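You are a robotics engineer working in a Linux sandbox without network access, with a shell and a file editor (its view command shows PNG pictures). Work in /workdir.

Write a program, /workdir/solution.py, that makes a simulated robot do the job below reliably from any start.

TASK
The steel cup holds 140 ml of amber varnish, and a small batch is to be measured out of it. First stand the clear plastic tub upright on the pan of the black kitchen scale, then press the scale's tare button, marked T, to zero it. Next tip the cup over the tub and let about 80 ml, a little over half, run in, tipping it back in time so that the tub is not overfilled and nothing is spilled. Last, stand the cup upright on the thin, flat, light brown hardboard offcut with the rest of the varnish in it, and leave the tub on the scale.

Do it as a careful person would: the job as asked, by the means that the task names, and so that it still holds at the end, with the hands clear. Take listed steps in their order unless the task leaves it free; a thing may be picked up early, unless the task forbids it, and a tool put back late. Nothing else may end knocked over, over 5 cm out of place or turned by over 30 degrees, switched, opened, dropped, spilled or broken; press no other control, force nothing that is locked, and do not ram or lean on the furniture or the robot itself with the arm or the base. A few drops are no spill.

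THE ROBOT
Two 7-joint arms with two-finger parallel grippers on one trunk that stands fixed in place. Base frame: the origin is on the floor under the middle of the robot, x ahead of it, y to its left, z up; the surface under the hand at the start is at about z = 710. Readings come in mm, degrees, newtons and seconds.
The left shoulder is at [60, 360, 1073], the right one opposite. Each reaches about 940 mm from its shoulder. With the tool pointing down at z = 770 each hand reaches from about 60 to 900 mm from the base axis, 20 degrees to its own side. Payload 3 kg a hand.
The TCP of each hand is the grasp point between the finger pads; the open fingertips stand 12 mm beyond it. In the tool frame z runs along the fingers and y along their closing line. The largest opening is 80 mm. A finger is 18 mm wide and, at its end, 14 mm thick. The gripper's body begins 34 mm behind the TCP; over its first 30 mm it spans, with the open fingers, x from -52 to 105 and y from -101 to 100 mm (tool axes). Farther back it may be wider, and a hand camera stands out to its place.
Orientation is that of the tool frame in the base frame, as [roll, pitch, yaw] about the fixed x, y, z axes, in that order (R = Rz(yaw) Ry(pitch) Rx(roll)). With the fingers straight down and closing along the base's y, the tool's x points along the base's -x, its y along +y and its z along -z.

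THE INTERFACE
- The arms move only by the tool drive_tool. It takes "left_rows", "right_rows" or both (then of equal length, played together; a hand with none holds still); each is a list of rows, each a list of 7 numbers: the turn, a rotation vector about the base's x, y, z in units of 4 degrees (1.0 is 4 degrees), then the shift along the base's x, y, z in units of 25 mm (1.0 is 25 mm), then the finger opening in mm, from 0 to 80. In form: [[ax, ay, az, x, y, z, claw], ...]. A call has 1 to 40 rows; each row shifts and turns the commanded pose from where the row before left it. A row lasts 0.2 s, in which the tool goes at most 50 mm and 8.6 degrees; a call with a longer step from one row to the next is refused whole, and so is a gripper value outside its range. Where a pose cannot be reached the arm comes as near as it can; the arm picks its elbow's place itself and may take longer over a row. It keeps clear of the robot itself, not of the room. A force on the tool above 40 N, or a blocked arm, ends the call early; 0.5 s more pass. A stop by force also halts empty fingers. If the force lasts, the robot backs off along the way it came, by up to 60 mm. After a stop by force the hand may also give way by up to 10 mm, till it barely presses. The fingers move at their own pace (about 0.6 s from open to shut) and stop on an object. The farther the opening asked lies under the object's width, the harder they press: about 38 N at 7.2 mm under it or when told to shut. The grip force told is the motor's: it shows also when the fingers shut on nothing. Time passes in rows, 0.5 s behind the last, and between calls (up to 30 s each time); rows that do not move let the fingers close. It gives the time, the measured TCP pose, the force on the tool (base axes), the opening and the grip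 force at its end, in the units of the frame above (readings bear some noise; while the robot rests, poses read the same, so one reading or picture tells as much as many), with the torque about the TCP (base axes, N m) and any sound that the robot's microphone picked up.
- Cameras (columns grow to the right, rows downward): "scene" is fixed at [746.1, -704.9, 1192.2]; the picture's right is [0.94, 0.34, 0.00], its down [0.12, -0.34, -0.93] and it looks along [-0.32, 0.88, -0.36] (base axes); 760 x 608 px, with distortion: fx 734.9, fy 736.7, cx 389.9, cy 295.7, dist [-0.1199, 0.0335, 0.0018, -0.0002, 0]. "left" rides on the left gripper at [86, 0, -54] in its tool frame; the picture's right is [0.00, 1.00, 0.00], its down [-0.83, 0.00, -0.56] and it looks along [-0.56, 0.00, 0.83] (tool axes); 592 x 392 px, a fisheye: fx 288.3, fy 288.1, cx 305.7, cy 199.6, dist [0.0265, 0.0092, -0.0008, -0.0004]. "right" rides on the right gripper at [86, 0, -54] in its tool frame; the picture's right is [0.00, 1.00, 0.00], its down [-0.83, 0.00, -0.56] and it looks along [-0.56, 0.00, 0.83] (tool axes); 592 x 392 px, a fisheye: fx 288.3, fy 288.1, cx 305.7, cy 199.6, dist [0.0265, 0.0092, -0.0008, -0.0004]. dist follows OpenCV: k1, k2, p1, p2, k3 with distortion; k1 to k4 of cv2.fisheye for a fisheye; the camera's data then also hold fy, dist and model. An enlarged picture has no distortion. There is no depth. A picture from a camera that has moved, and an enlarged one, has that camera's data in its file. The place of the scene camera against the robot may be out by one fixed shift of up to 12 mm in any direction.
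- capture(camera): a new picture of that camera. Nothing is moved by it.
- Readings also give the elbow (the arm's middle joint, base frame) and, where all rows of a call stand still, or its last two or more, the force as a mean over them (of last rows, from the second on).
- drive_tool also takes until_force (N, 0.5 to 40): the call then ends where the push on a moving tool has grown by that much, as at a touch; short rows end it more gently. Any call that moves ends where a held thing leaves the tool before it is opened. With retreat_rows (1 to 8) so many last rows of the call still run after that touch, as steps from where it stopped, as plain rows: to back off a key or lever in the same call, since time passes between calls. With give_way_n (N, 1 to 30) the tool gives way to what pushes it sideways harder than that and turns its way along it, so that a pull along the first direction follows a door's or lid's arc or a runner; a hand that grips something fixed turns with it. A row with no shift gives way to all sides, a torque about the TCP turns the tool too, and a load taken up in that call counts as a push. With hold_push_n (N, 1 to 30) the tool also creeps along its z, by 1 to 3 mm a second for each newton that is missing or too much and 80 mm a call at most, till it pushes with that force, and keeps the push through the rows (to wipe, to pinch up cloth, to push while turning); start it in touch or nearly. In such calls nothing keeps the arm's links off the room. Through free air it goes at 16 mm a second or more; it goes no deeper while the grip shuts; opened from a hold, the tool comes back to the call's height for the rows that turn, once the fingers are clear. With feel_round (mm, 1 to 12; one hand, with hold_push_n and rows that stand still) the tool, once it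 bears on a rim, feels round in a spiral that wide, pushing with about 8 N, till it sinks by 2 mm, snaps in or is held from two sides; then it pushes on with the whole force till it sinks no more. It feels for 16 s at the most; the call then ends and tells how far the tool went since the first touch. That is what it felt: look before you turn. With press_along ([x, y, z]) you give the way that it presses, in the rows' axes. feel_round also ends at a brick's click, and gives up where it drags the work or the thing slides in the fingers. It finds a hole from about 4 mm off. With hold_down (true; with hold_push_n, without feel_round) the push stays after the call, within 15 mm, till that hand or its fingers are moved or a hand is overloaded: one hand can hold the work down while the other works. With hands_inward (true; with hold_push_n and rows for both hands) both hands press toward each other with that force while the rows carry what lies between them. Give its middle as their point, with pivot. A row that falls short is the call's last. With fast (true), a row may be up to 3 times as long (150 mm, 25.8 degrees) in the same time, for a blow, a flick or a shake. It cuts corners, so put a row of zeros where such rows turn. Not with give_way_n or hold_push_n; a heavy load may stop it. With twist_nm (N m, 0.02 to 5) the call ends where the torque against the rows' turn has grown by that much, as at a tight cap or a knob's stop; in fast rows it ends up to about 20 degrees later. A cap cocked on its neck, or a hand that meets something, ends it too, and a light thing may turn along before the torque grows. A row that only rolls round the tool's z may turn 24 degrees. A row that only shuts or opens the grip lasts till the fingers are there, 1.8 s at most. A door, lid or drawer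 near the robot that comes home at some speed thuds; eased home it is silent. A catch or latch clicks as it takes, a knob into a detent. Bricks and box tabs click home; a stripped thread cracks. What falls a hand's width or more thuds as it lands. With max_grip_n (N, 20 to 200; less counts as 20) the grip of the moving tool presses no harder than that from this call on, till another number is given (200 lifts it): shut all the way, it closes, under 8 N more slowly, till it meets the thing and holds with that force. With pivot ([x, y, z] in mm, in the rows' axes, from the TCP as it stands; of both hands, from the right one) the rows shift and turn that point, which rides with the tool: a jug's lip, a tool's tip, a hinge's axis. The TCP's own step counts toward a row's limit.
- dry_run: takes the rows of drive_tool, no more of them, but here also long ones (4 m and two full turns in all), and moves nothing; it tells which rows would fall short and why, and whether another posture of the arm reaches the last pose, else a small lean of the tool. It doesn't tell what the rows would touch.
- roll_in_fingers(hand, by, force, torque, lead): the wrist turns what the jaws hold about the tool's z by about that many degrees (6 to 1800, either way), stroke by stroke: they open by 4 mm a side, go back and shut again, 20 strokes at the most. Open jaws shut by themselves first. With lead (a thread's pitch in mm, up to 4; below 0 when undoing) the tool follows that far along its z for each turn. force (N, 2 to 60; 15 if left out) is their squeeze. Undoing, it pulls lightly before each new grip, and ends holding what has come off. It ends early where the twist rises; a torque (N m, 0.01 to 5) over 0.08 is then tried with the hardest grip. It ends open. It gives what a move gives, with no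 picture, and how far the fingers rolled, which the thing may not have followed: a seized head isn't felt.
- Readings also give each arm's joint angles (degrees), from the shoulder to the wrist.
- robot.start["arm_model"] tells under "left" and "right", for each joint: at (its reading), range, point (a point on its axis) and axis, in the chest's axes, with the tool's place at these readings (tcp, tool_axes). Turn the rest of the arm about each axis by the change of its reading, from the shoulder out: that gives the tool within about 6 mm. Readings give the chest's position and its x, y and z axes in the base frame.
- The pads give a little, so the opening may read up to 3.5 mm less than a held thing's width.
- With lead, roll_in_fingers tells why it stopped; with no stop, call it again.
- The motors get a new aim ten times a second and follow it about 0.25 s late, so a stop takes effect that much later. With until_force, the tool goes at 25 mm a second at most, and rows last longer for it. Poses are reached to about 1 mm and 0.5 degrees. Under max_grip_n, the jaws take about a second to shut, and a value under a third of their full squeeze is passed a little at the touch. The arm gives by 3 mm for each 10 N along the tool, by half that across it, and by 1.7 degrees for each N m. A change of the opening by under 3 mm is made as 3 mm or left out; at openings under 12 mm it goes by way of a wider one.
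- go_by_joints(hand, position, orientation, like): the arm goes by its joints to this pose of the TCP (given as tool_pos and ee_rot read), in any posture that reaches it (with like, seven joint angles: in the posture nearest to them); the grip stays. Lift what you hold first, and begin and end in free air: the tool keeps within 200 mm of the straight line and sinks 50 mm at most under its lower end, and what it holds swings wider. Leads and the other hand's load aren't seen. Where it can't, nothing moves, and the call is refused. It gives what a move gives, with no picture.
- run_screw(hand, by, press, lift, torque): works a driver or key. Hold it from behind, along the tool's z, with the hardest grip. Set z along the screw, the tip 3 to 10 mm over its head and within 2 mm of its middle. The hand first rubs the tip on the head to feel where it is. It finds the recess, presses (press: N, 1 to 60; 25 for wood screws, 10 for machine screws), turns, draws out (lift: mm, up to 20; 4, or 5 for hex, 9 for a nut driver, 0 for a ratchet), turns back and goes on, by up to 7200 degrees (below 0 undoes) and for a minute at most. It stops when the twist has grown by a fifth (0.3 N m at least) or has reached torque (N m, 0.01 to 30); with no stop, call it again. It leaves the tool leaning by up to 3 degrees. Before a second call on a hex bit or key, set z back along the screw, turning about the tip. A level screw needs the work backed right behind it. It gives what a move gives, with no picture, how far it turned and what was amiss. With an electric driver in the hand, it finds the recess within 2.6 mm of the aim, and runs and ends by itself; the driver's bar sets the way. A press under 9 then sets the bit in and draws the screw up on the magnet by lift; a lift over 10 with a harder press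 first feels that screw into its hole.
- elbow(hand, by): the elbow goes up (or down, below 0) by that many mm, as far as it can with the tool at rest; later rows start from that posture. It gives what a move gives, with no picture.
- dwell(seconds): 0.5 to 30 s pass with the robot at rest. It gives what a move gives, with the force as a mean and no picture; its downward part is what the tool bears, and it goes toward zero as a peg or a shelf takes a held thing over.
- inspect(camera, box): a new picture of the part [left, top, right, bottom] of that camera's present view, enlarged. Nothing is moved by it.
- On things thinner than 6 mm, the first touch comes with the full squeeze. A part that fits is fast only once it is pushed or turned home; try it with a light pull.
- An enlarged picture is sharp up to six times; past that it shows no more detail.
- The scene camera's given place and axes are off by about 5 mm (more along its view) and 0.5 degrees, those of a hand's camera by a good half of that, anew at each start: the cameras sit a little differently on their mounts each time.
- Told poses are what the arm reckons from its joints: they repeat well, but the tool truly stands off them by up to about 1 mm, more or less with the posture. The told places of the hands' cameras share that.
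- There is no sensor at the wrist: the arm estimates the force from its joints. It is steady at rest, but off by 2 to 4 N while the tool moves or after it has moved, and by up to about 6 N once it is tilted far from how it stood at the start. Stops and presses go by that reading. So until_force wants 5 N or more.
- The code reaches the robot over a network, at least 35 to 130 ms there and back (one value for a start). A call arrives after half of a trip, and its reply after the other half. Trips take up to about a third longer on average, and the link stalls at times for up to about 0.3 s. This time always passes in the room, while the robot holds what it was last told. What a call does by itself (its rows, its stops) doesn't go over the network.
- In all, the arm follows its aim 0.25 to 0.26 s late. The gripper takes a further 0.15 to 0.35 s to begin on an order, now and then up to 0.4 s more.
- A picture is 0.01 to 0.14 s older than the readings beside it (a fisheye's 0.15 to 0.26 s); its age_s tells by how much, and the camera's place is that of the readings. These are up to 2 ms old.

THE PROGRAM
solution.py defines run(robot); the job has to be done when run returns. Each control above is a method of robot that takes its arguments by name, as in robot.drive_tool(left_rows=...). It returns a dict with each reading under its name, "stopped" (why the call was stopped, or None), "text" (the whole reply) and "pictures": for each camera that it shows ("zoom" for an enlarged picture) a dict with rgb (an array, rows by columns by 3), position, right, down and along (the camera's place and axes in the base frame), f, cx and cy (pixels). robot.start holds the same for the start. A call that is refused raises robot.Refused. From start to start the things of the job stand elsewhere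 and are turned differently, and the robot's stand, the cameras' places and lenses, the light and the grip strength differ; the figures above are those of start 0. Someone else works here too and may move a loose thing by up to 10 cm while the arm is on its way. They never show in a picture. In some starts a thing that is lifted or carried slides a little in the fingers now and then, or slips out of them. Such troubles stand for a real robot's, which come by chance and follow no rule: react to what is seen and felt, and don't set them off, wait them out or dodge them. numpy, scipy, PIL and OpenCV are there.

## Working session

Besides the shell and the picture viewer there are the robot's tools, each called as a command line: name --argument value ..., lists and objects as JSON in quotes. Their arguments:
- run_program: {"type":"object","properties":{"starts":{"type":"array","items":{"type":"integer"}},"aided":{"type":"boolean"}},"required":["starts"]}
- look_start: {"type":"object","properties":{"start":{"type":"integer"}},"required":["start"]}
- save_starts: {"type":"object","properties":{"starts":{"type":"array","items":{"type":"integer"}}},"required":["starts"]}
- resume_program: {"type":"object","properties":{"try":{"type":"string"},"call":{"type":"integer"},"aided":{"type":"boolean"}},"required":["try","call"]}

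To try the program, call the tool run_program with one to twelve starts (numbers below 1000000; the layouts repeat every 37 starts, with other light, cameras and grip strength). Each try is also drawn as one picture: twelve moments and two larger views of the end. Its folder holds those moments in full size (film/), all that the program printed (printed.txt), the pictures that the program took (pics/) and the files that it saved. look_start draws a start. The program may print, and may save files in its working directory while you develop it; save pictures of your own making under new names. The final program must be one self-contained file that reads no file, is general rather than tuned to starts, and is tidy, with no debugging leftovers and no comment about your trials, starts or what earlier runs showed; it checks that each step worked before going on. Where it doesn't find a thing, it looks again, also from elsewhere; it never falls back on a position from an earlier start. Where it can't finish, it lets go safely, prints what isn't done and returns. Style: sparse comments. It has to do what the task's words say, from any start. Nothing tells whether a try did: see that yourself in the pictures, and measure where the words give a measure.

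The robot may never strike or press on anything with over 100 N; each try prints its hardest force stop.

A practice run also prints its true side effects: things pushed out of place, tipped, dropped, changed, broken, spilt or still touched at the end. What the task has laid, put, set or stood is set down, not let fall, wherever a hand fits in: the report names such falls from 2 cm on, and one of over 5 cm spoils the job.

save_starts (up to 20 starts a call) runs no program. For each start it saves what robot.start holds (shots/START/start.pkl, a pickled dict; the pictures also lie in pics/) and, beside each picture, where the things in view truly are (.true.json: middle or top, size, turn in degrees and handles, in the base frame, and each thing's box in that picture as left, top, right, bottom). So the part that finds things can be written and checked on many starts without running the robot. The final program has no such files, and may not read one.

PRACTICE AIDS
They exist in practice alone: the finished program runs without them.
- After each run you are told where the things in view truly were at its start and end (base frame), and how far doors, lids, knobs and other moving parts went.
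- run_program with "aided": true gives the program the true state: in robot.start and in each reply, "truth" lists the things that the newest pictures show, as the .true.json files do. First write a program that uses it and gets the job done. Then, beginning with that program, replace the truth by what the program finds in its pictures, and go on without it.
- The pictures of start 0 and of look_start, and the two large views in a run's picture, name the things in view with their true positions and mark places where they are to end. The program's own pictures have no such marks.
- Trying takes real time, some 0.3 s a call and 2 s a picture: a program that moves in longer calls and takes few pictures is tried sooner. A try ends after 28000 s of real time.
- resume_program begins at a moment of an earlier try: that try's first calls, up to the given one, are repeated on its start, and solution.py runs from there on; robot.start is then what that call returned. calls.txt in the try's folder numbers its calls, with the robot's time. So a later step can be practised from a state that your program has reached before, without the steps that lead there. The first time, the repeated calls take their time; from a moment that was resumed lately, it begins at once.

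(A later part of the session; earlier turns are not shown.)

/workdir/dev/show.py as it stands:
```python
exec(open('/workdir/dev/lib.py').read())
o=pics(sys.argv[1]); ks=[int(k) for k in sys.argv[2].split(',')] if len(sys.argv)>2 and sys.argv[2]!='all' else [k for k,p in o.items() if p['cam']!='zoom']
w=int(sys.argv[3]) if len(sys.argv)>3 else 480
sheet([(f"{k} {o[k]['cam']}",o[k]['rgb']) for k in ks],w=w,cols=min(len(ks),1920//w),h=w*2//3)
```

```bash
cd /workdir && grep -n "measure_hold" -B12 -A8 runs/015_start22/log.txt | cut -c1-210; echo; grep -n "find_offcut pic 1[0-9]" -B3 -A16 runs/015_start32/log.txt | cut -c1-190 | head -30; python3 dev/show.py 015_start22 12,13,14,15 480
```

```text
60-  80.3 r call [651.0, 41.6, 900.1] w 79.9 F [-2.3, 0.3, 0.2] q [28 43  7 80 -3 62 35] 
61-  84.7 r call [400.1, -469.8, 999.7] w 79.9 F [0.4, 0.7, 0.4] q [ -4 -29 -15 158  -9  51 -11] 
62-roomiest (0, -125)
63-  88.0 l call [521.0, 40.7, 855.7] w 79.9 F [-1.1, 2.1, -1.4] q [ 14  27  12 118  44  53  47] 
64-find_cup pic 12 near [473.9 -26.7] 130 -> [474.  -25.8] err [-0.   0.2]
65-roomiest (0, -125)
66-  90.7 l call [496.0, 5.5, 802.7] w 79.9 F [-0.8, 2.2, 0.0] q [ 16  34  15 118  48  45  45] 
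67-find_cup pic 13 near [474.  -25.8] 20 -> [474.3 -26.4] err [ 0.3 -0.4]
68-  92.6 l call [494.0, 0.8, 796.5] w 79.9 F [0.1, 2.9, -0.8] q [ 17  34  15 118  48  45  45] 
69-  95.2 l call [476.0, -24.4, 760.8] w 79.9 F [-0.3, 2.2, -0.3] q [ 19  40  17 116  50  40  43] 
70-  96.7 l call [475.6, -24.4, 760.7] w 68.6 F [0.2, 2.1, -0.6] q [ 19  40  17 116  51  39  43] 
71-  99.1 l call [475.2, -24.7, 859.6] w 69.1 F [-0.9, 1.4, -2.7] q [ 18  26  16 121  48  47  51] 
72:measure_hold (array([-3.5,  0.7,  9.7]), np.float64(41.6), [[471.0, -26.0, 818.0], 5])
73-  104.3 l call [707.7, 124.1, 879.9] w 0.0 F [-1.5, -0.5, -1.5] q [ 6 42  6 89 43 62 59] stopped in row 15 (left hand): the held thing left the tool; the commanded pose is now the
74-MISSED the left hand was stopped or lost its load
75-  106.4 l call [707.8, 124.3, 879.9] w 79.7 F [-1.3, -0.4, -1.8] q [ 6 42  6 89 43 62 59] 
76-  107.6 r call [399.8, -469.8, 999.8] w 79.9 F [-0.6, 0.5, -0.8] q [ -4 -29 -15 158 -10  51 -11] 
77-  108.3 r call [399.8, -469.8, 999.8] w 79.9 F [-0.8, 0.6, -0.8] q [ -4 -29 -15 158 -10  51 -11] 
78-roomiest (0, -125)
79-  110.3 l call [521.3, 42.3, 856.2] w 79.7 F [-0.7, 0.9, -1.0] q [ 13  27  13 118  44  53  47] 
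80-find_cup pic 15 near [474.  -25.8] 130 -> None err None

167-  185.6 l call [722.2, 101.9, 905.0] w 69.7 F [2.5, 1.2, -2.9] q [11 41  3 86 43 61 65] 
168-roomiest (2, -155)
169-  190.1 l call [461.2, 327.7, 903.1] w 69.7 F [0.3, -0.6, -0.7] q [  0  12  -2 129  15  76  15] 
170:find_offcut pic 13 near [364.5 280.6] 130 -> [363.9 278.7 327.2] err [-5.7 -1. ]
171-measure_hold (array([ 10.8,  -0.1, -10. ]), np.float64(38.2), [[460.0, 325.0, 885.0], 1])
172-roomiest (2, -155)
173-  195.4 l call [366.1, 279.3, 902.8] w 69.7 F [1.1, 0.7, 2.0] q [  3  -2   2 149  19  69  18] 
174-  197.4 l call [365.6, 280.2, 783.1] w 69.7 F [-0.5, -1.2, -0.7] q [  4  18   3 147  23  51  11] 
175-  198.8 l call [366.1, 280.1, 770.0] w 69.7 F [-0.6, 0.1, 1.2] q [  4  20   3 147  24  49  10] stopped in row 5 (left hand): the force on the tool passed its limit at 40 N (the readings
176-  200.4 l call [366.6, 280.0, 769.9] w 79.8 F [0.1, -0.8, 2.1] q [  4  20   3 147  24  49  10] 
177-  201.6 l call [378.3, 286.4, 799.3] w 79.8 F [-1.7, -1.4, 1.6] q [  3  16   2 145  21  56  12] stopped in row 3 (left hand): the force on the tool passed its limit at 40 N (the readings
178-MISSED the left hand was stopped or lost its load
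179-  202.8 l call [378.3, 286.4, 799.1] w 79.8 F [-0.6, -1.1, 0.6] q [  3  16   2 145  21  55  12] 
180-  203.9 l call [424.1, 307.4, 861.8] w 79.8 F [-0.2, 0.3, 1.2] q [  2  12   0 137  17  68  14] 
181-  205.1 r call [399.8, -469.7, 999.8] w 79.8 F [-2.2, 0.2, 1.3] q [ -1 -30 -17 158 -11  51 -10] 
182-  205.9 r call [399.9, -469.7, 1000.0] w 79.8 F [-1.6, 0.5, 1.8] q [ -2 -30 -17 158 -11  50  -9] 
183-roomiest (0, -127)
184-  208.4 l call [492.3, 47.2, 856.3] w 79.8 F [0.2, 1.4, 2.7] q [ 14  24  12 123  46  52  44] 
185-find_cup pic 15 near [442.3 -18.9] 130 -> None err None
186-  210.9 l call [491.6, 47.4, 904.3] w 79.8 F [-1.2, -0.1, -0.3] q [ 14  18  12 124  44  57  48] 
```

View /tmp/a.jpg

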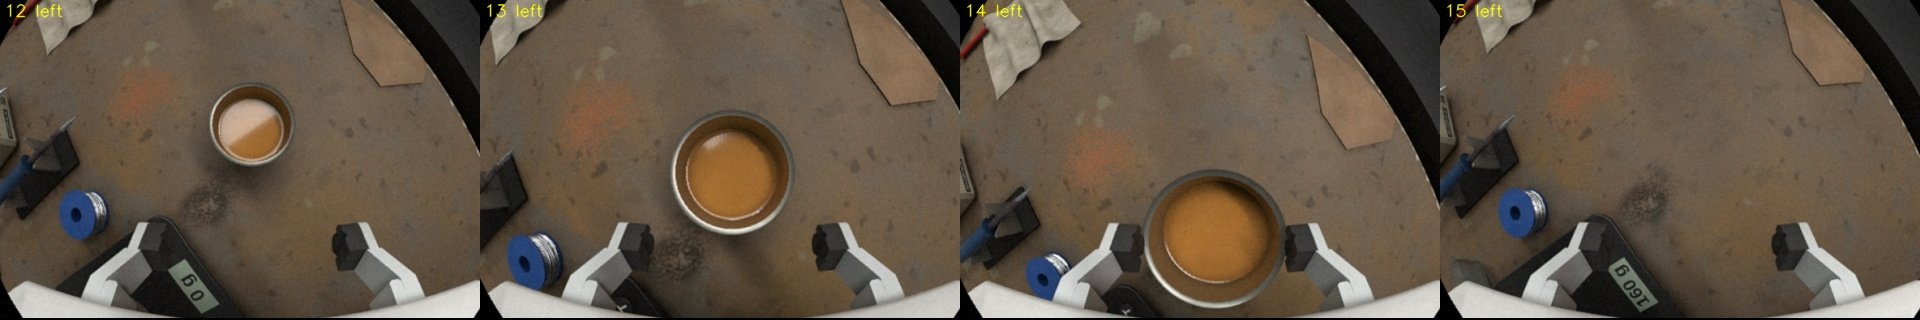

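View /workdir/runs/015_start32/film.png

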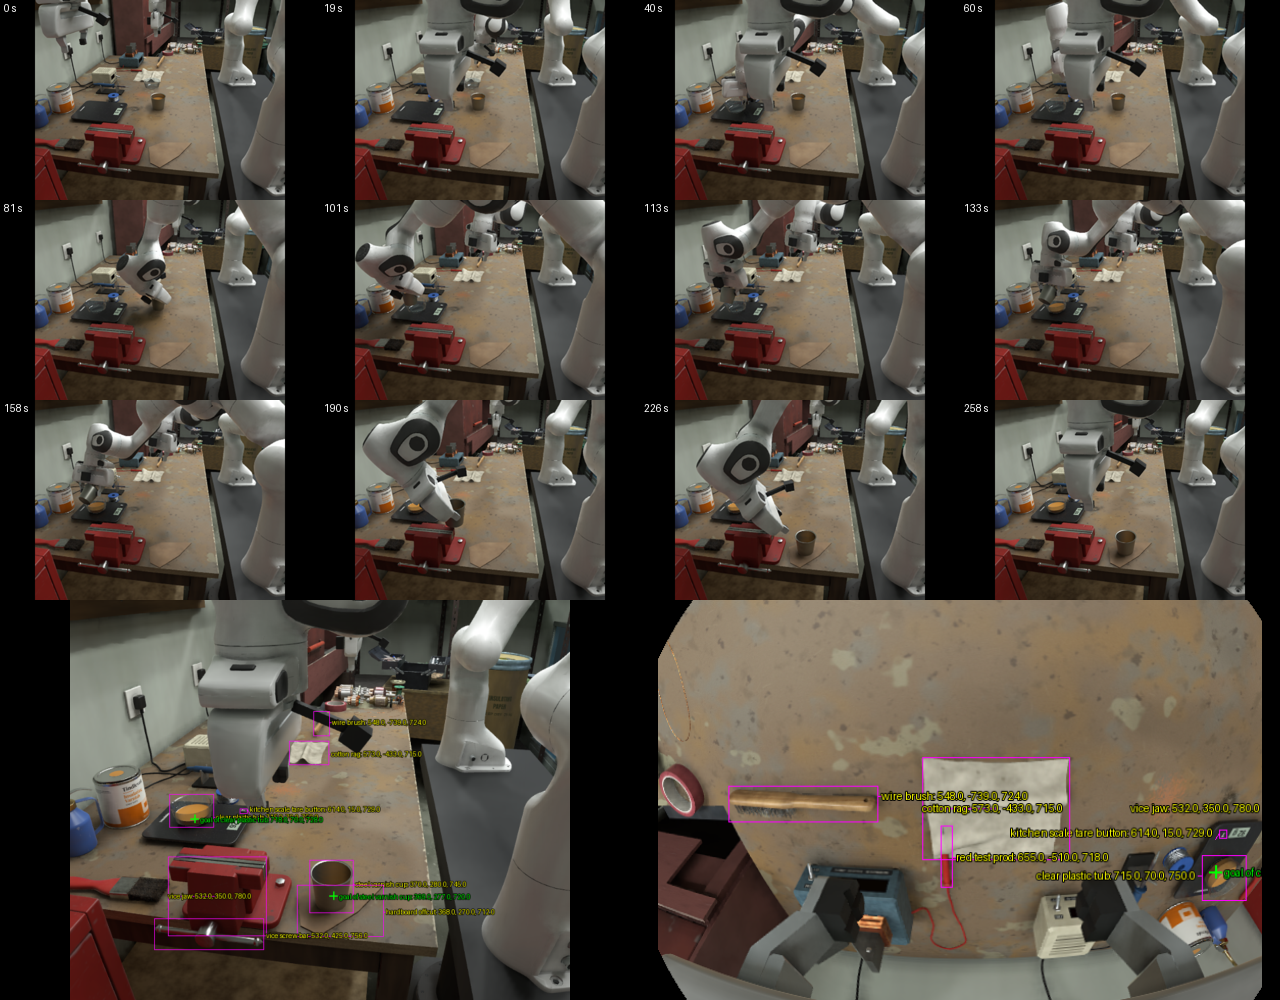

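```bash
cd /workdir && cat dev/main.py
```

```text
"""Measure out varnish: tub onto the scale, tare, pour by the display, cup onto the offcut.

Lengths are in mm and angles in degrees. A pose on the bench is (x, y, yaw).
"""
from functools import cached_property

import cv2
import numpy as np
from scipy.ndimage import map_coordinates, maximum_filter
from scipy.optimize import minimize
from scipy.signal import fftconvolve
from scipy.spatial.transform import Rotation

UP = np.array([0.0, 0.0, 1.0])
BENCH = 710.0
PAN = BENCH + 18
BOARD = BENCH + 3
CLEAR = BENCH + 145

# The batch is a little over half of what the cup holds, but never far from 80 ml.
BATCH_SHARE, BATCH_ML = 0.6, (71, 80)
GRAMS_PER_ML = 1.3
# A tipped cup keeps this much for each degree short of the tilt that empties it.
GRAMS_PER_DEGREE, EMPTY_TILT = 2.9, 78

TUB_RADIUS, TUB_HEIGHT = 48.5, 43.0
CUP_RADIUS, CUP_FOOT, CUP_HEIGHT = 35.5, 28.0, 62.5
CUP_LEAN = 40.0
# The offcut's corners, about its middle.
OFFCUT = [(-42.6, -92.1), (-47.6, -9.1), (-33.6, 73.9), (1.9, 78.4), (60.1, 26.4), (40.9, -24.6)]
# Places on the scale, from the middle of its display; x points to the pan.
DISPLAY = [(-12.2, -30.2), (12.2, -30.2), (12.2, 30.2), (-12.2, 30.2)]
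PAN_MIDDLE = np.array([104.0, 0.0, PAN])
TARE_BUTTON = np.array([0.0, -55.0, PAN + 3])

# In tool axes: the camera, edges of an open finger, and the low parts of the hand.
CAMERA = {'position': [86, 0, -54], 'right': [0, 1, 0], 'down': [-0.828, 0, -0.561], 'along': [-0.561, 0, 0.828]}
FINGER_EDGES = np.array([[[7.4, 50.2, 9.2], [7.4, 50.2, -3.6]], [[7.4, 55.7, 8.9], [7.4, 55.7, -3.7]],
                         [[7.4, 41.7, 10.2], [7.4, 54.4, 11.0]], [[8.4, 57.1, -7.0], [8.4, 66.5, -20.9]],
                         [[6.4, 49.1, -5.2], [-9.6, 49.4, -4.8]], [[-10.6, 49.6, -7.0], [-11.6, 56.5, -19.1]]])
HULL = np.array([[x, y, -36] for x in (-33, 0, 33) for y in np.linspace(-100, 100, 9)]
                + [[x, y, -38] for x in (-52, 70, 105) for y in (-15, 15)])

SHOULDER = np.array([60.0, 360.0])
REST = {'left': [420, 430, 1000], 'right': [400, -470, 1000]}
LOOKOUTS = {'left': [[380, 170, 1090], [420, 0, 1090], [300, 280, 1060], [300, 40, 1020], [520, 120, 1060]],
            'right': [[500, -190, 1090], [520, -20, 1070], [420, -310, 1040], [400, -90, 1020], [600, -220, 1040]]}

# The display's digits 0 to 9: nine rows of six ink levels each.
DIGITS = ['158861 484495 770077 860068 860068 860068 770077 494494 168851',
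          '148710 678810 417810 007810 007810 007810 007810 227832 788888',
          '168872 684486 440078 000286 002882 038720 286100 794333 888888',
          '168872 684496 330077 002484 007961 001387 440068 784487 278872',
          '001881 005881 028581 065481 371481 751582 888998 222582 000481',
          '588885 683221 671100 787861 685597 110078 320068 784486 278861',
          '048871 395485 770011 864651 886696 870078 770068 494387 158872',
          '888888 333487 000383 001760 005820 018600 039400 059200 068100',
          '168872 683386 780087 484484 178872 771177 860068 782287 278872',
          '168861 684495 860078 870078 695588 167568 110077 683594 278850']


class Failed(Exception):
    """A step can't be finished."""


class Missed(Failed):
    """A step went wrong in a way that a new attempt may mend."""


def turn(axis, angle):
    return Rotation.from_euler(axis, angle, degrees=True).as_matrix()


def toward(angle):
    return turn('z', angle)[:, 0]


def bearing(way):
    return np.degrees(np.arctan2(way[1], way[0]))


def at_height(place, z):
    return np.array([place[0], place[1], z], float)


def apart(a, b):
    return float(np.hypot(a[0] - b[0], a[1] - b[1]))


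def tool_axes(heading, lean=0.0, bank=0.0):
    """Fingers down and the camera on the side of `heading`; `lean` swings the fingertips to that side."""
    return turn('z', heading) @ turn('y', -lean) @ turn('x', 180 + bank)


def placed(points, pose):
    return np.asarray(points) @ turn('z', pose[2] if len(pose) > 2 else 0).T + at_height(pose, 0)


def circle(radius, z, count=96):
    t = np.linspace(0, 2 * np.pi, count + 1)
    return np.stack([radius * np.cos(t), radius * np.sin(t), np.full_like(t, z)], -1)


def polygon(corners, z, spacing):
    corners = [at_height(corner, z) for corner in [*corners, corners[0]]]
    sides = [np.linspace(a, b, int(apart(a, b) / spacing) + 1, endpoint=False) for a, b in zip(corners, corners[1:])]
    return np.vstack([*sides, corners[0]])


def scaled(outline, *factors):
    return np.array([outline * [k, k, 1] for k in factors])


def grid(xs, ys, z):
    return np.stack(np.broadcast_arrays(np.asarray(xs)[:, None], ys, z), -1)


def climb(score, start, step):
    start = np.array(start, float)
    simplex = np.vstack([start, start + step * np.eye(len(start))])
    options = {'initial_simplex': simplex, 'xatol': 0.05, 'fatol': 1e-3}
    return minimize(lambda v: -score(v), start, method='Nelder-Mead', options=options).x


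def edge_field(rgb, blur, power=0.85):
    """Colour edges as complex numbers: twice the gradient's angle, and a length that saturates by `power`."""
    tone = np.log(cv2.GaussianBlur(rgb.astype(np.float32), (0, 0), blur) + 12)
    tone = 2.5 * tone - 1.5 * tone.mean(-1, keepdims=True)
    slope = (cv2.Sobel(tone, -1, 1, 0) + 1j * cv2.Sobel(tone, -1, 0, 1)) * (blur / 0.25)
    return (slope * slope).mean(-1) / ((np.abs(slope) ** 2).mean(-1) + 1) ** power


class Picture:
    def __init__(self, data, shift=0.0):
        self.data, self.rgb = data, data['rgb']
        self.position = np.array(data['position']) + shift
        self.axes = np.array([data['right'], data['down'], data['along']]).T
        self.fisheye = data.get('model') == 'fisheye'
        self.seen = np.ones(self.rgb.shape[:2], np.float32)
        if self.fisheye:
            rows, cols = np.indices(self.seen.shape)
            behind_fingers = rows > data['cy'] + 72
            self.seen[behind_fingers | (np.hypot(cols - data['cx'], rows - data['cy']) > 310)] = 0

    def project(self, points):
        x, y, z = np.moveaxis((points - self.position) @ self.axes, -1, 0)
        if self.fisheye:
            r = np.hypot(x, y) + 1e-9
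            t = np.arctan2(r, z)
            k = t * np.polyval([*self.data['dist'][::-1], 1], t * t) / r
        else:
            k = 1 / np.maximum(z, 1)
        f = self.data['f']
        return np.stack([self.data['cx'] + f * k * x, self.data['cy'] + self.data.get('fy', f) * k * y], -1)

    def sample(self, image, points):
        pixels = np.clip(self.project(points), -99, 9999).astype(np.float32)
        return cv2.remap(image, pixels.reshape(-1, *pixels.shape[-2:]), None, cv2.INTER_LINEAR)

    def hide(self, points):
        cv2.fillConvexPoly(self.seen, cv2.convexHull(self.project(points).astype(np.int32)), 0)

    @cached_property
    def tones(self):
        """Lightness, warmth and redness, as logarithms and against the bench, which fills most of the view."""
        red, green, blue = np.moveaxis(np.log(cv2.GaussianBlur(self.rgb.astype(np.float32), (0, 0), 0.8) + 5), -1, 0)
        tones = {'light': (red + green + blue) / 3, 'warm': red - blue, 'red': red - green}
        return {name: tone - np.median(tone[self.seen > 0]) for name, tone in tones.items()}

    def tone(self, name, points):
        """A tone at these points; NaN where they are out of sight."""
        return np.where(self.sample(self.seen, points) > 0.9, self.sample(self.tones[name], points), np.nan)

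    @cached_property
    def field(self):
        return edge_field(self.rgb, 1.0 if self.fisheye else 2.5) * self.seen

    def edges(self, lines):
        """How well each piece of these lines lies along an edge."""
        pixels = self.project(lines) @ [1, 1j]
        middle, way = (pixels[..., 1:] + pixels[..., :-1]) / 2, np.exp(2j * np.angle(np.diff(pixels)))
        return -(map_coordinates(self.field, [middle.imag, middle.real], order=1) / way).real

    def closed(self, outline):
        """Edge strength of the weaker stretches of an outline, of which at least half must be in sight."""
        seen = self.sample(self.seen, outline)[0, 1:] > 0.9
        if seen.mean() < 0.5:
            return 0.0
        strength = np.minimum(self.edges(outline)[seen], 1)
        return np.percentile([part.mean() for part in np.array_split(strength, 12)], 25)


def trace(picture, outlines, pose, least):
    """A rough pose refined until the outlines lie on edges, or None if the first of them isn't there."""
    pose = climb(lambda v: picture.edges(placed(outlines, v)).mean(), pose, 1.0)
    return pose if picture.closed(placed(outlines[0], pose)) > least else None


def find(picture, near, reach, outlines, rate, least, yaws=(0,), step=1.5):
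    """Pose within `reach` of `near` at which the outlines lie on edges and `rate` is best, or None."""
    size = int(np.abs(outlines[0][:, :2]).max() * 1.2 / step) + 2
    span = np.arange(-reach - size * step, reach + size * step, step)
    points = grid(near[0] + span, near[1] + span, outlines[0][0, 2])
    seen = cv2.erode(picture.sample(picture.seen, points), np.ones((5, 5))) > 0.9
    field = edge_field(picture.sample(cv2.GaussianBlur(picture.rgb, (0, 0), 0.6), points), 1.2, 0.9) * seen
    field = field.astype(np.complex64)

    def scores(yaw):
        cells = placed(outlines[0], [0, 0, yaw]) @ [1j, 1, 0] / step
        middle, way = (cells[1:] + cells[:-1]) / 2, np.exp(2j * np.angle(np.diff(cells)))
        kernel = np.zeros((2 * size + 1, 2 * size + 1), np.complex64)
        np.add.at(kernel, (size - np.rint(middle.imag).astype(int), size - np.rint(middle.real).astype(int)), -1 / way)
        return fftconvolve(field, kernel, 'valid').real

    maps = np.array([scores(yaw) for yaw in yaws])
    score = maps.max(0)
    peaks = np.argwhere(score == maximum_filter(score, int(min(reach, 40) / step)))
    best = None
    for row, col in sorted(peaks, key=lambda peak: -score[tuple(peak)])[:12]:
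        pose = [*points[row + size, col + size, :2], yaws[maps[:, row, col].argmax()]][:2 + (len(yaws) > 1)]
        pose = trace(picture, outlines, pose, 0.2)
        rating = 0 if pose is None else picture.closed(placed(outlines[0], pose)) + rate(pose)
        if rating > least:
            best, least = pose, rating
    return best


def level(values, percent):
    values = values[np.isfinite(values)]
    return np.percentile(values, percent) if values.size else np.nan


def tub_outlines(floor):
    rim = circle(TUB_RADIUS, floor + TUB_HEIGHT)
    return np.array([rim, rim, rim, circle(45, floor + TUB_HEIGHT), circle(40, floor + 1)])


def find_tub_on_pan(picture, near, reach):
    outlines, span = tub_outlines(PAN), np.arange(-min(reach, 48), min(reach, 48), 1.5)
    places = grid(near[0] + span, near[1] + span, 0).reshape(-1, 3)
    rough = picture.edges(places[:, None, None] + outlines[:, ::3]).mean((1, 2))
    return trace(picture, outlines, places[rough.argmax(), :2], 0.2)


def find_tub(picture, near, reach):
    """The tub on the bench: a faint ring that takes the warmth out of what lies behind it."""
    outlines = tub_outlines(BENCH)
    rim = outlines[0]

    def rate(pose):
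        outside = picture.tone('warm', placed(scaled(rim, 1.05, 1.1, 1.15), pose)).mean(0)
        inside = picture.tone('warm', placed(scaled(rim, 0.87, 0.92, 0.97), pose)).mean(0)
        light = picture.tone('light', placed(scaled(rim, 0.2, 0.4, 0.6, 0.8), pose))
        return 5 * min(level(outside - inside, 25), 0.1) - 2 * max(level(light, 75) - level(light, 25) - 0.2, 0)

    return find(picture, near, reach, outlines, rate, 0.55)


def find_cup(picture, near, reach, floor=BENCH):
    """The cup: a steel ring round an amber inside."""
    rim = circle(32, floor + CUP_HEIGHT)

    def rate(pose):
        inner, steel = picture.tone('warm', placed(scaled(rim, 0.9, 1.06), pose))
        amber = picture.tone('warm', placed(scaled(rim, 0.3, 0.55, 0.7, 0.8, 0.9), pose))
        return 2 * min(level(inner - steel, 25), 0.3) + min(level(amber, 50), 0.4)

    return find(picture, near, reach, scaled(rim, 1, CUP_RADIUS / 32), rate, 1.45)


def find_offcut(picture, near, reach):
    """The offcut: its outline round an even face, a little lighter than the bench beside it."""
    outline = polygon(OFFCUT, BOARD, 3.0)

    def rate(pose):
        inside, outside = picture.tone('light', placed(scaled(outline, 0.92, 1.08), pose))
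        red = picture.tone('red', placed(scaled(outline, 0.6, 0.75, 0.9), pose))
        return 2 * min(level(inside - outside, 50), 0.08) - 3 * max(level(red, 85) - level(red, 15) - 0.05, 0)

    return find(picture, near, reach, [outline], rate, 0.5, range(0, 360, 6), 2.5)


def find_scale(picture, near, reach):
    """The scale's display: a light, greenish field in a dark top, with the white T of the button beside it."""
    outline = polygon(DISPLAY, PAN, 1.5)
    button = TARE_BUTTON + scaled(circle(1, 0, 24), 0, 1.5, 3, 4.5, 12, 14)

    def mark(pose):
        light = picture.tone('light', placed(button, pose))
        return np.nan_to_num(level(light[:4], 85) - level(light[4:], 80))

    def upright(pose):
        return max([np.array([*pose[:2], (pose[2] + half) % 360 - 180]) for half in (0, 180)], key=mark)

    def rate(pose):
        inside, outside = picture.tone('light', placed(scaled(outline, 0.85, 1.3), pose))
        red, warm = (level(picture.tone(name, placed(scaled(outline, 0.85), pose)), 50) for name in ('red', 'warm'))
        contrast = min(level(inside - outside, 30), 0.6) + min(level(inside, 30), 0.2)
        return contrast + 2 * min(mark(upright(pose)), 0.3) - 3 * max(red, 0) - 2 * max(-warm - 0.5, 0)

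    pose = find(picture, near, reach, [outline], rate, 2.05, range(0, 180, 10))
    return None if pose is None else upright(pose)


def glyphs(picture, scale):
    """The signs on the display from left to right, as (width, height, small picture)."""
    pose = trace(picture, [polygon(DISPLAY, PAN, 1.5)], scale, 0.6)
    if pose is None:
        return []
    field = placed(grid(np.arange(11, -11, -0.2), np.arange(29, -29, -0.2), PAN), pose)
    grey = picture.sample(picture.rgb.mean(-1, dtype=np.float32), field)
    grey = cv2.GaussianBlur(grey, (0, 0), 1.0)
    ink = 1 - grey / cv2.blur(cv2.morphologyEx(grey, cv2.MORPH_CLOSE, np.ones((31, 31))), (15, 15))
    ink /= max(np.percentile(ink, 98.5), 0.1)
    count, labels, boxes, _ = cv2.connectedComponentsWithStats((ink > 0.55).astype(np.uint8))
    signs = []
    for left, top, width, height, area in sorted(map(tuple, boxes[1:])):
        if area > 100:
            small = cv2.resize(ink[top:top + height, left:left + width], (6, 9), interpolation=cv2.INTER_AREA)
            signs.append((width * 0.2, height * 0.2, small))
    return signs


def read_grams(picture, scale):
    """The number on the display, or None if any sign of it is in doubt."""
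    signs = glyphs(picture, scale)
    shapes = [np.array([*map(float, ''.join(digit.split()))]) for digit in DIGITS]
    text = ''
    for width, height, small in signs[:-1]:
< truncated lines 331-521 >
...ht', hull)[0], picture.tone('red', hull)[0]
            free |= (np.abs(light) < 0.7) & (np.abs(red) < 0.2)
        on_scale = (hull - at_height(self.scale, 0)) @ turn('z', self.scale[2])
        free |= (np.abs(on_scale[:, 0] - 86) < 140) & (np.abs(on_scale[:, 1]) < 115)
        return count + 0.3 * np.count_nonzero(~free)

    def roomiest(self, choices, pose_for, taking=None):
        """The choice that leaves the hand most room; the earlier ones are preferred."""
        costs = [self.crowding(*pose_for(choice), taking) + 0.7 * rank for rank, choice in enumerate(choices)]
        return choices[int(np.argmin(costs))]

    # The tub

    @staticmethod
    def pinch_pose(tub, floor, side):
        """The fingers astride the tub's wall on that side of it."""
        return at_height(tub, floor + 32) + 44 * toward(side), tool_axes(side - 90, 0, -7)

    def holds_tub(self):
        return self.right.opening == 0 and 1.0 < self.right.width < 12

    def check_tub(self):
        if not self.holds_tub():
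            raise Missed('the tub is not in the fingers')

    def take_tub(self):
        hand, floor = self.right, self.tub_floor
        finder = find_tub_on_pan if floor == PAN else find_tub
        hand.opening = 38

        def best_side(tub):
            return self.roomiest([230, 205, 255, 180, 280], lambda side: self.pinch_pose(tub, floor, side), 'tub')

        hand.rise(CLEAR)
        self.tub = self.locate(hand, finder, 'tub', self.tub,
                               lambda tub: hand.hover(*self.pinch_pose(tub, floor, best_side(tub)), 115))
        side = best_side(self.tub)
        hand.hover(*self.pinch_pose(self.tub, floor, side), 55)
        tub = finder(hand.look(), self.tub, 20)
        if tub is None or apart(tub, self.tub) > 8:
            raise Missed('the tub has moved')
        position, axes = self.pinch_pose(tub, floor, side)
        hand.hover(position, axes, 35)
        if hand.feel(position, 8) > 6:
            raise Missed('the fingers were stopped above the tub')
        hand.grip(0, max_grip_n=20)
        self.check_tub()
        hand.move(hand.position + 90 * UP, speed=120)
        self.check_tub()

    def set_tub_down(self, place, floor, side):
        position, axes = self.pinch_pose(place, floor, side)
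        for height in 70, 22:
            self.right.move(position + height * UP, axes, speed=120)
            self.check_tub()
        self.right.feel(position - 3 * UP, 6)
        self.right.let_go(34)

    def tub_is_placed(self):
        self.inspect_scale()
        middle = placed(PAN_MIDDLE, self.scale)
        tub = find_tub_on_pan(self.right.picture, middle, 48)
        if tub is None:
            self.tub_floor = BENCH
            return False
        self.tub, self.tub_floor = tub, PAN
        return apart(tub, middle) < 25

    def stand_tub(self):
        hand = self.right

        def approach(scale):
            position, axes = self.pinch_pose(placed(PAN_MIDDLE, scale), PAN, 215 + scale[2])
            hand.move(position + 75 * UP + 45 * axes[:, 0], axes, speed=160)
            self.check_tub()

        if not self.holds_tub():
            if self.tub_is_placed():
                return
            self.take_tub()
        self.scale = self.locate(hand, find_scale, 'scale', self.scale, approach)
        self.set_tub_down(placed(PAN_MIDDLE, self.scale), PAN, 215 + self.scale[2])
        if not self.tub_is_placed():
            raise Missed('the tub is not in the middle of the pan')

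    def tare(self):
        hand = self.right
        button = placed(TARE_BUTTON, self.scale) + 12 * UP
        headings = [self.scale[2] + heading for heading in (180, 160, 200, 140, 220, 120, 240, 100)]
        axes = tool_axes(self.roomiest(headings, lambda heading: (button, tool_axes(heading))))
        hand.opening = 0
        hand.hover(button, axes, 80)
        hand.hover(button, axes, 14)
        hand.feel(button - 8 * UP, 8)
        hand.hover(button, axes, 80)
        hand.opening = 80
        self.inspect_scale()
        hand.wait(1.5)
        if self.weigh() != 0:
            raise Missed('the display does not show zero')

    # The cup

    def cup_pose(self, point, heading, tilt=0.0, part=(0, 0, -CUP_HEIGHT)):
        """The hand's pose that brings a part of the held cup (x ahead, z up from the rim's middle) to a point."""
        axes = tool_axes(heading, self.lean - tilt)
        return point - turn('z', heading) @ turn('y', tilt) @ part - axes @ self.rim, axes

    def cup_heading(self, place, floor):
        headings = [bearing(place[:2] - SHOULDER) - angle for angle in (82, 110, 140, 170, 200, 230)]
        return self.roomiest(headings, lambda heading: self.cup_pose(at_height(place, floor), heading), 'cup')

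    def holds_cup(self):
        return self.left.opening == 0 and self.left.width > 50

    def check_cup(self):
        if not self.holds_cup():
            raise Missed('the cup is not in the fingers')

    def measure_hold(self):
        """Fit the rim of the held cup, which may have slid or swung in the fingers."""
        picture = Picture({**self.left.look().data, **CAMERA}, self.left.shift)
        self.check_cup()
        picture.seen[:-25, 100:-100] = 1
        rims = scaled(circle(32, 0), 1, CUP_RADIUS / 32)

        def outlines(hold):
            return hold[:3] + rims @ tool_axes(0, hold[3])

        def fit(lean):
            middles = self.rim + np.mgrid[-21:22:1.5, -2:3:2, -15:22:1.5].reshape(3, -1).T
            rough = picture.edges(middles[:, None, None] + rims[:, ::4] @ tool_axes(0, lean)).mean((1, 2))
            return climb(score, [*middles[rough.argmax()], lean], 1.0)

        def score(hold):
            return picture.edges(outlines(hold)).mean() - 1e-4 * (hold[3] - self.lean) ** 2

        hold = max((fit(self.lean + swing) for swing in (-14, 0, 14)), key=score)
        if picture.closed(outlines(hold)[0]) > 0.5:
            self.rim, self.lean = hold[:3], hold[3]

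    def take_cup(self):
        hand, floor = self.left, self.cup_floor
        hand.opening = 80
        self.lean = CUP_LEAN
        self.rim = 15.5 * UP @ tool_axes(0, CUP_LEAN) + [0, 0, 4]

        def finder(picture, near, reach):
            return find_cup(picture, near, reach, floor)

        def approach(cup):
            hand.hover(*self.cup_pose(at_height(cup, floor), self.cup_heading(cup, floor)), 125)

        hand.rise(CLEAR)
        self.cup = self.locate(hand, finder, 'cup', self.cup, approach)
        heading = self.cup_heading(self.cup, floor)
        hand.hover(*self.cup_pose(at_height(self.cup, floor), heading), 55)
        cup = finder(hand.look(), self.cup, 20)
        if cup is None or apart(cup, self.cup) > 8:
            raise Missed('the cup has moved')
        position, axes = self.cup_pose(at_height(cup, floor), heading)
        hand.hover(position, axes, 48)
        if hand.feel(position, 8) > 6:
            raise Missed('the fingers were stopped beside the cup')
        hand.grip(0, max_grip_n=60)
        self.check_cup()
        self.carry_cup(at_height(cup, BENCH + 100), heading, 90)
        self.measure_hold()

    def carry_cup(self, point, heading, speed=130):
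        arrived = self.left.move(*self.cup_pose(point, heading), speed=speed, spin=30)
        self.check_cup()
        if not arrived:
            raise Missed('the hand with the cup fell short')

    def hide_cup(self, picture):
        """Take the held cup out of a picture by the hand that holds it."""
        rim = self.rim + circle(CUP_RADIUS + 3, 0) @ tool_axes(0, self.lean)
        picture.hide(self.left.position + rim @ self.left.axes.T)
        return picture

    def set_cup_down(self, place, floor):
        heading = self.cup_heading(place, floor)
        self.carry_cup(at_height(place, CLEAR), heading)
        self.carry_cup(at_height(place, floor + 22), heading)
        short = self.left.feel(self.cup_pose(at_height(place, floor - 7), heading)[0], 6)
        if short > 20 and self.holds_cup():
            raise Missed('the cup was stopped above its place')
        self.left.let_go(80)
        self.cup, self.cup_floor = np.array(place[:2]), floor

    # Pouring

    def watch_display(self):
        """Bring the right camera to a place beside the work from which it can read the display."""
        for offset in [-225, -225, 255], [-180, -270, 270], [-270, -170, 240]:
            self.right.aim(at_height(self.scale, PAN) + offset, tool_axes(bearing(offset), -10))
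            scale = find_scale(self.right.look(), self.scale, 130)
            self.scale = self.scale if scale is None else scale
            grams = self.weigh(4)
            if grams is not None:
                self.grams = grams
                return
        raise Missed('the display could not be read')

    def tip_cup(self, heading, tilt, spin):
        """Tip the cup about its lip, which stays low over the tub while the foot clears the rim."""
        angle = np.radians(tilt)
        foot_below_lip = CUP_HEIGHT * np.cos(angle) - (CUP_RADIUS - CUP_FOOT) * np.sin(angle)
        lip = at_height(self.tub, PAN + TUB_HEIGHT + 10 + max(foot_below_lip, 12)) + 5 * toward(heading)
        arrived = self.left.move(*self.cup_pose(lip, heading, tilt, (CUP_RADIUS, 0, 0)), speed=100, spin=spin)
        self.check_cup()
        if not arrived:
            raise Missed('the lip of the cup is not over the tub')

    def content(self):
        """Grams that the cup held at first, from what has run out at its present tilt."""
        return self.grams + GRAMS_PER_DEGREE * (EMPTY_TILT - self.tilt)

    def lacking(self):
        return round(np.clip(BATCH_SHARE * self.content(), *np.multiply(BATCH_ML, GRAMS_PER_ML))) - self.grams

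    def update_grams(self):
        """Read the display while varnish runs; tells by how much it has risen."""
        for _ in range(3):
            grams = self.weigh(1)
            if grams is not None and -3 <= grams - self.grams <= 35:
                gain, self.grams = grams - self.grams, grams
                return gain
        raise Missed('the display gives no sound reading')

    def trickle(self, heading):
        """Tip on whenever the flow slackens, ever more gently, and tip back just before the batch is complete."""
        self.tip_cup(heading, self.tilt, 15)
        gain = self.update_grams()
        while self.lacking() > 1.5 * gain:
            if gain < max(self.lacking() / 6, 1):
                if self.tilt > EMPTY_TILT or self.content() < 0.8 * BATCH_ML[0] * GRAMS_PER_ML:
                    raise Failed('no more varnish reaches the tub')
                self.tilt += np.clip(self.lacking() / 12, 0.5, 4)
                self.tip_cup(heading, self.tilt, 15)
            gain = self.update_grams()
        self.tip_cup(heading, self.tilt - 18, 40)
        self.left.wait(3)
        self.update_grams()

    def approach_tub(self, heading):
        for distance in 75, 115, 55:
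            self.carry_cup(at_height(self.tub, BENCH + 100) - distance * toward(heading), heading)
            self.watch_display()
            if self.grams < -3 and not self.tilt:
                self.clear_hands()
                self.stand_tub()
                self.tare()
                raise Missed('the tub had left the pan')
            self.measure_hold()
            tub = find_tub_on_pan(self.hide_cup(self.left.picture), placed(PAN_MIDDLE, self.scale), 48)
            if tub is not None:
                self.tub = tub
                return
        raise Missed('the tub is not seen on the pan')

    def pour(self):
        if not self.holds_cup():
            self.right.rest()
            self.take_cup()
        heading = bearing(self.tub - SHOULDER) - 80
        self.approach_tub(heading)
        self.tilt = max(self.tilt - 5, 20)
        self.tip_cup(heading, 0, 20)
        try:
            while self.lacking() > 0:
                self.trickle(heading)
        finally:
            for back in np.linspace(self.tilt - 18, 0, 3):
                self.tip_cup(heading, back, 35)
        self.left.wait(4)
        self.grams = self.weigh() or self.grams

    def stand_cup(self):
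        hand = self.left

        def approach(offcut):
            heading = self.cup_heading(offcut, BOARD)
            self.carry_cup(at_height(offcut, CLEAR) - 105 * toward(heading), heading)

        def finder(picture, near, reach):
            return find_offcut(self.hide_cup(picture), near, reach)

        self.right.rest()
        if not self.holds_cup():
            self.take_cup()
        hand.rise(CLEAR + 50)
        self.offcut = self.locate(hand, finder, 'offcut', self.offcut, approach)
        self.measure_hold()
        self.set_cup_down(self.offcut, BOARD)
        for height in 90, 70:
            hand.move(hand.position + height * UP)
            if self.sees_cup_on_offcut(hand.look()):
                return
        raise Missed('the cup is not seen on the offcut')

    def sees_cup_on_offcut(self, picture):
        cup = find_cup(picture, self.cup, 130, BOARD)
        if cup is None:
            return False
        picture.hide(placed([*circle(CUP_RADIUS + 2, BOARD + CUP_HEIGHT), *circle(CUP_FOOT + 2, BOARD)], cup))
        offcut = trace(picture, [polygon(OFFCUT, BOARD, 3.0)], self.offcut, 0.1)
        return offcut is not None and apart(cup, offcut) < 15

    # The whole

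    def attempt(self, step):
        for _ in range(6):
            try:
                return step()
            except Missed as miss:
                reason = miss
                for hand, holding in (self.left, self.holds_cup()), (self.right, self.holds_tub()):
                    if not holding:
                        hand.let_go(hand.opening or (80 if hand is self.left else 38))
                    hand.rise(CLEAR)
        raise Failed(reason)

    def clear_hands(self):
        """Put back whatever is still held, and take both hands away."""
        try:
            if self.holds_tub():
                self.set_tub_down(self.tub, self.tub_floor, 230)
            self.right.rest()
            if self.holds_cup():
                self.left.rise(CLEAR + 50)
                self.set_cup_down(self.cup, self.cup_floor)
            self.left.rest()
        except (Failed, self.robot.Refused) as reason:
            print(f'Not done: clearing the hands ({reason}).')


def run(robot):
    job = Job(robot)
    steps = [('finding the things', job.survey),
             ('standing the tub on the scale', job.stand_tub),
             ('zeroing the scale', job.tare),
             ('pouring the varnish', job.pour),
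             ('standing the cup on the offcut', job.stand_cup)]
    for number, (_, step) in enumerate(steps):
        try:
            job.attempt(step)
        except (Failed, robot.Refused) as reason:
            print(f"Not done: {', '.join(name for name, _ in steps[number:])} ({reason}).")
            break
    else:
        print(f'Done: the tub holds {job.grams} g, about {job.grams / GRAMS_PER_ML:.0f} ml.')
    job.clear_hands()
```

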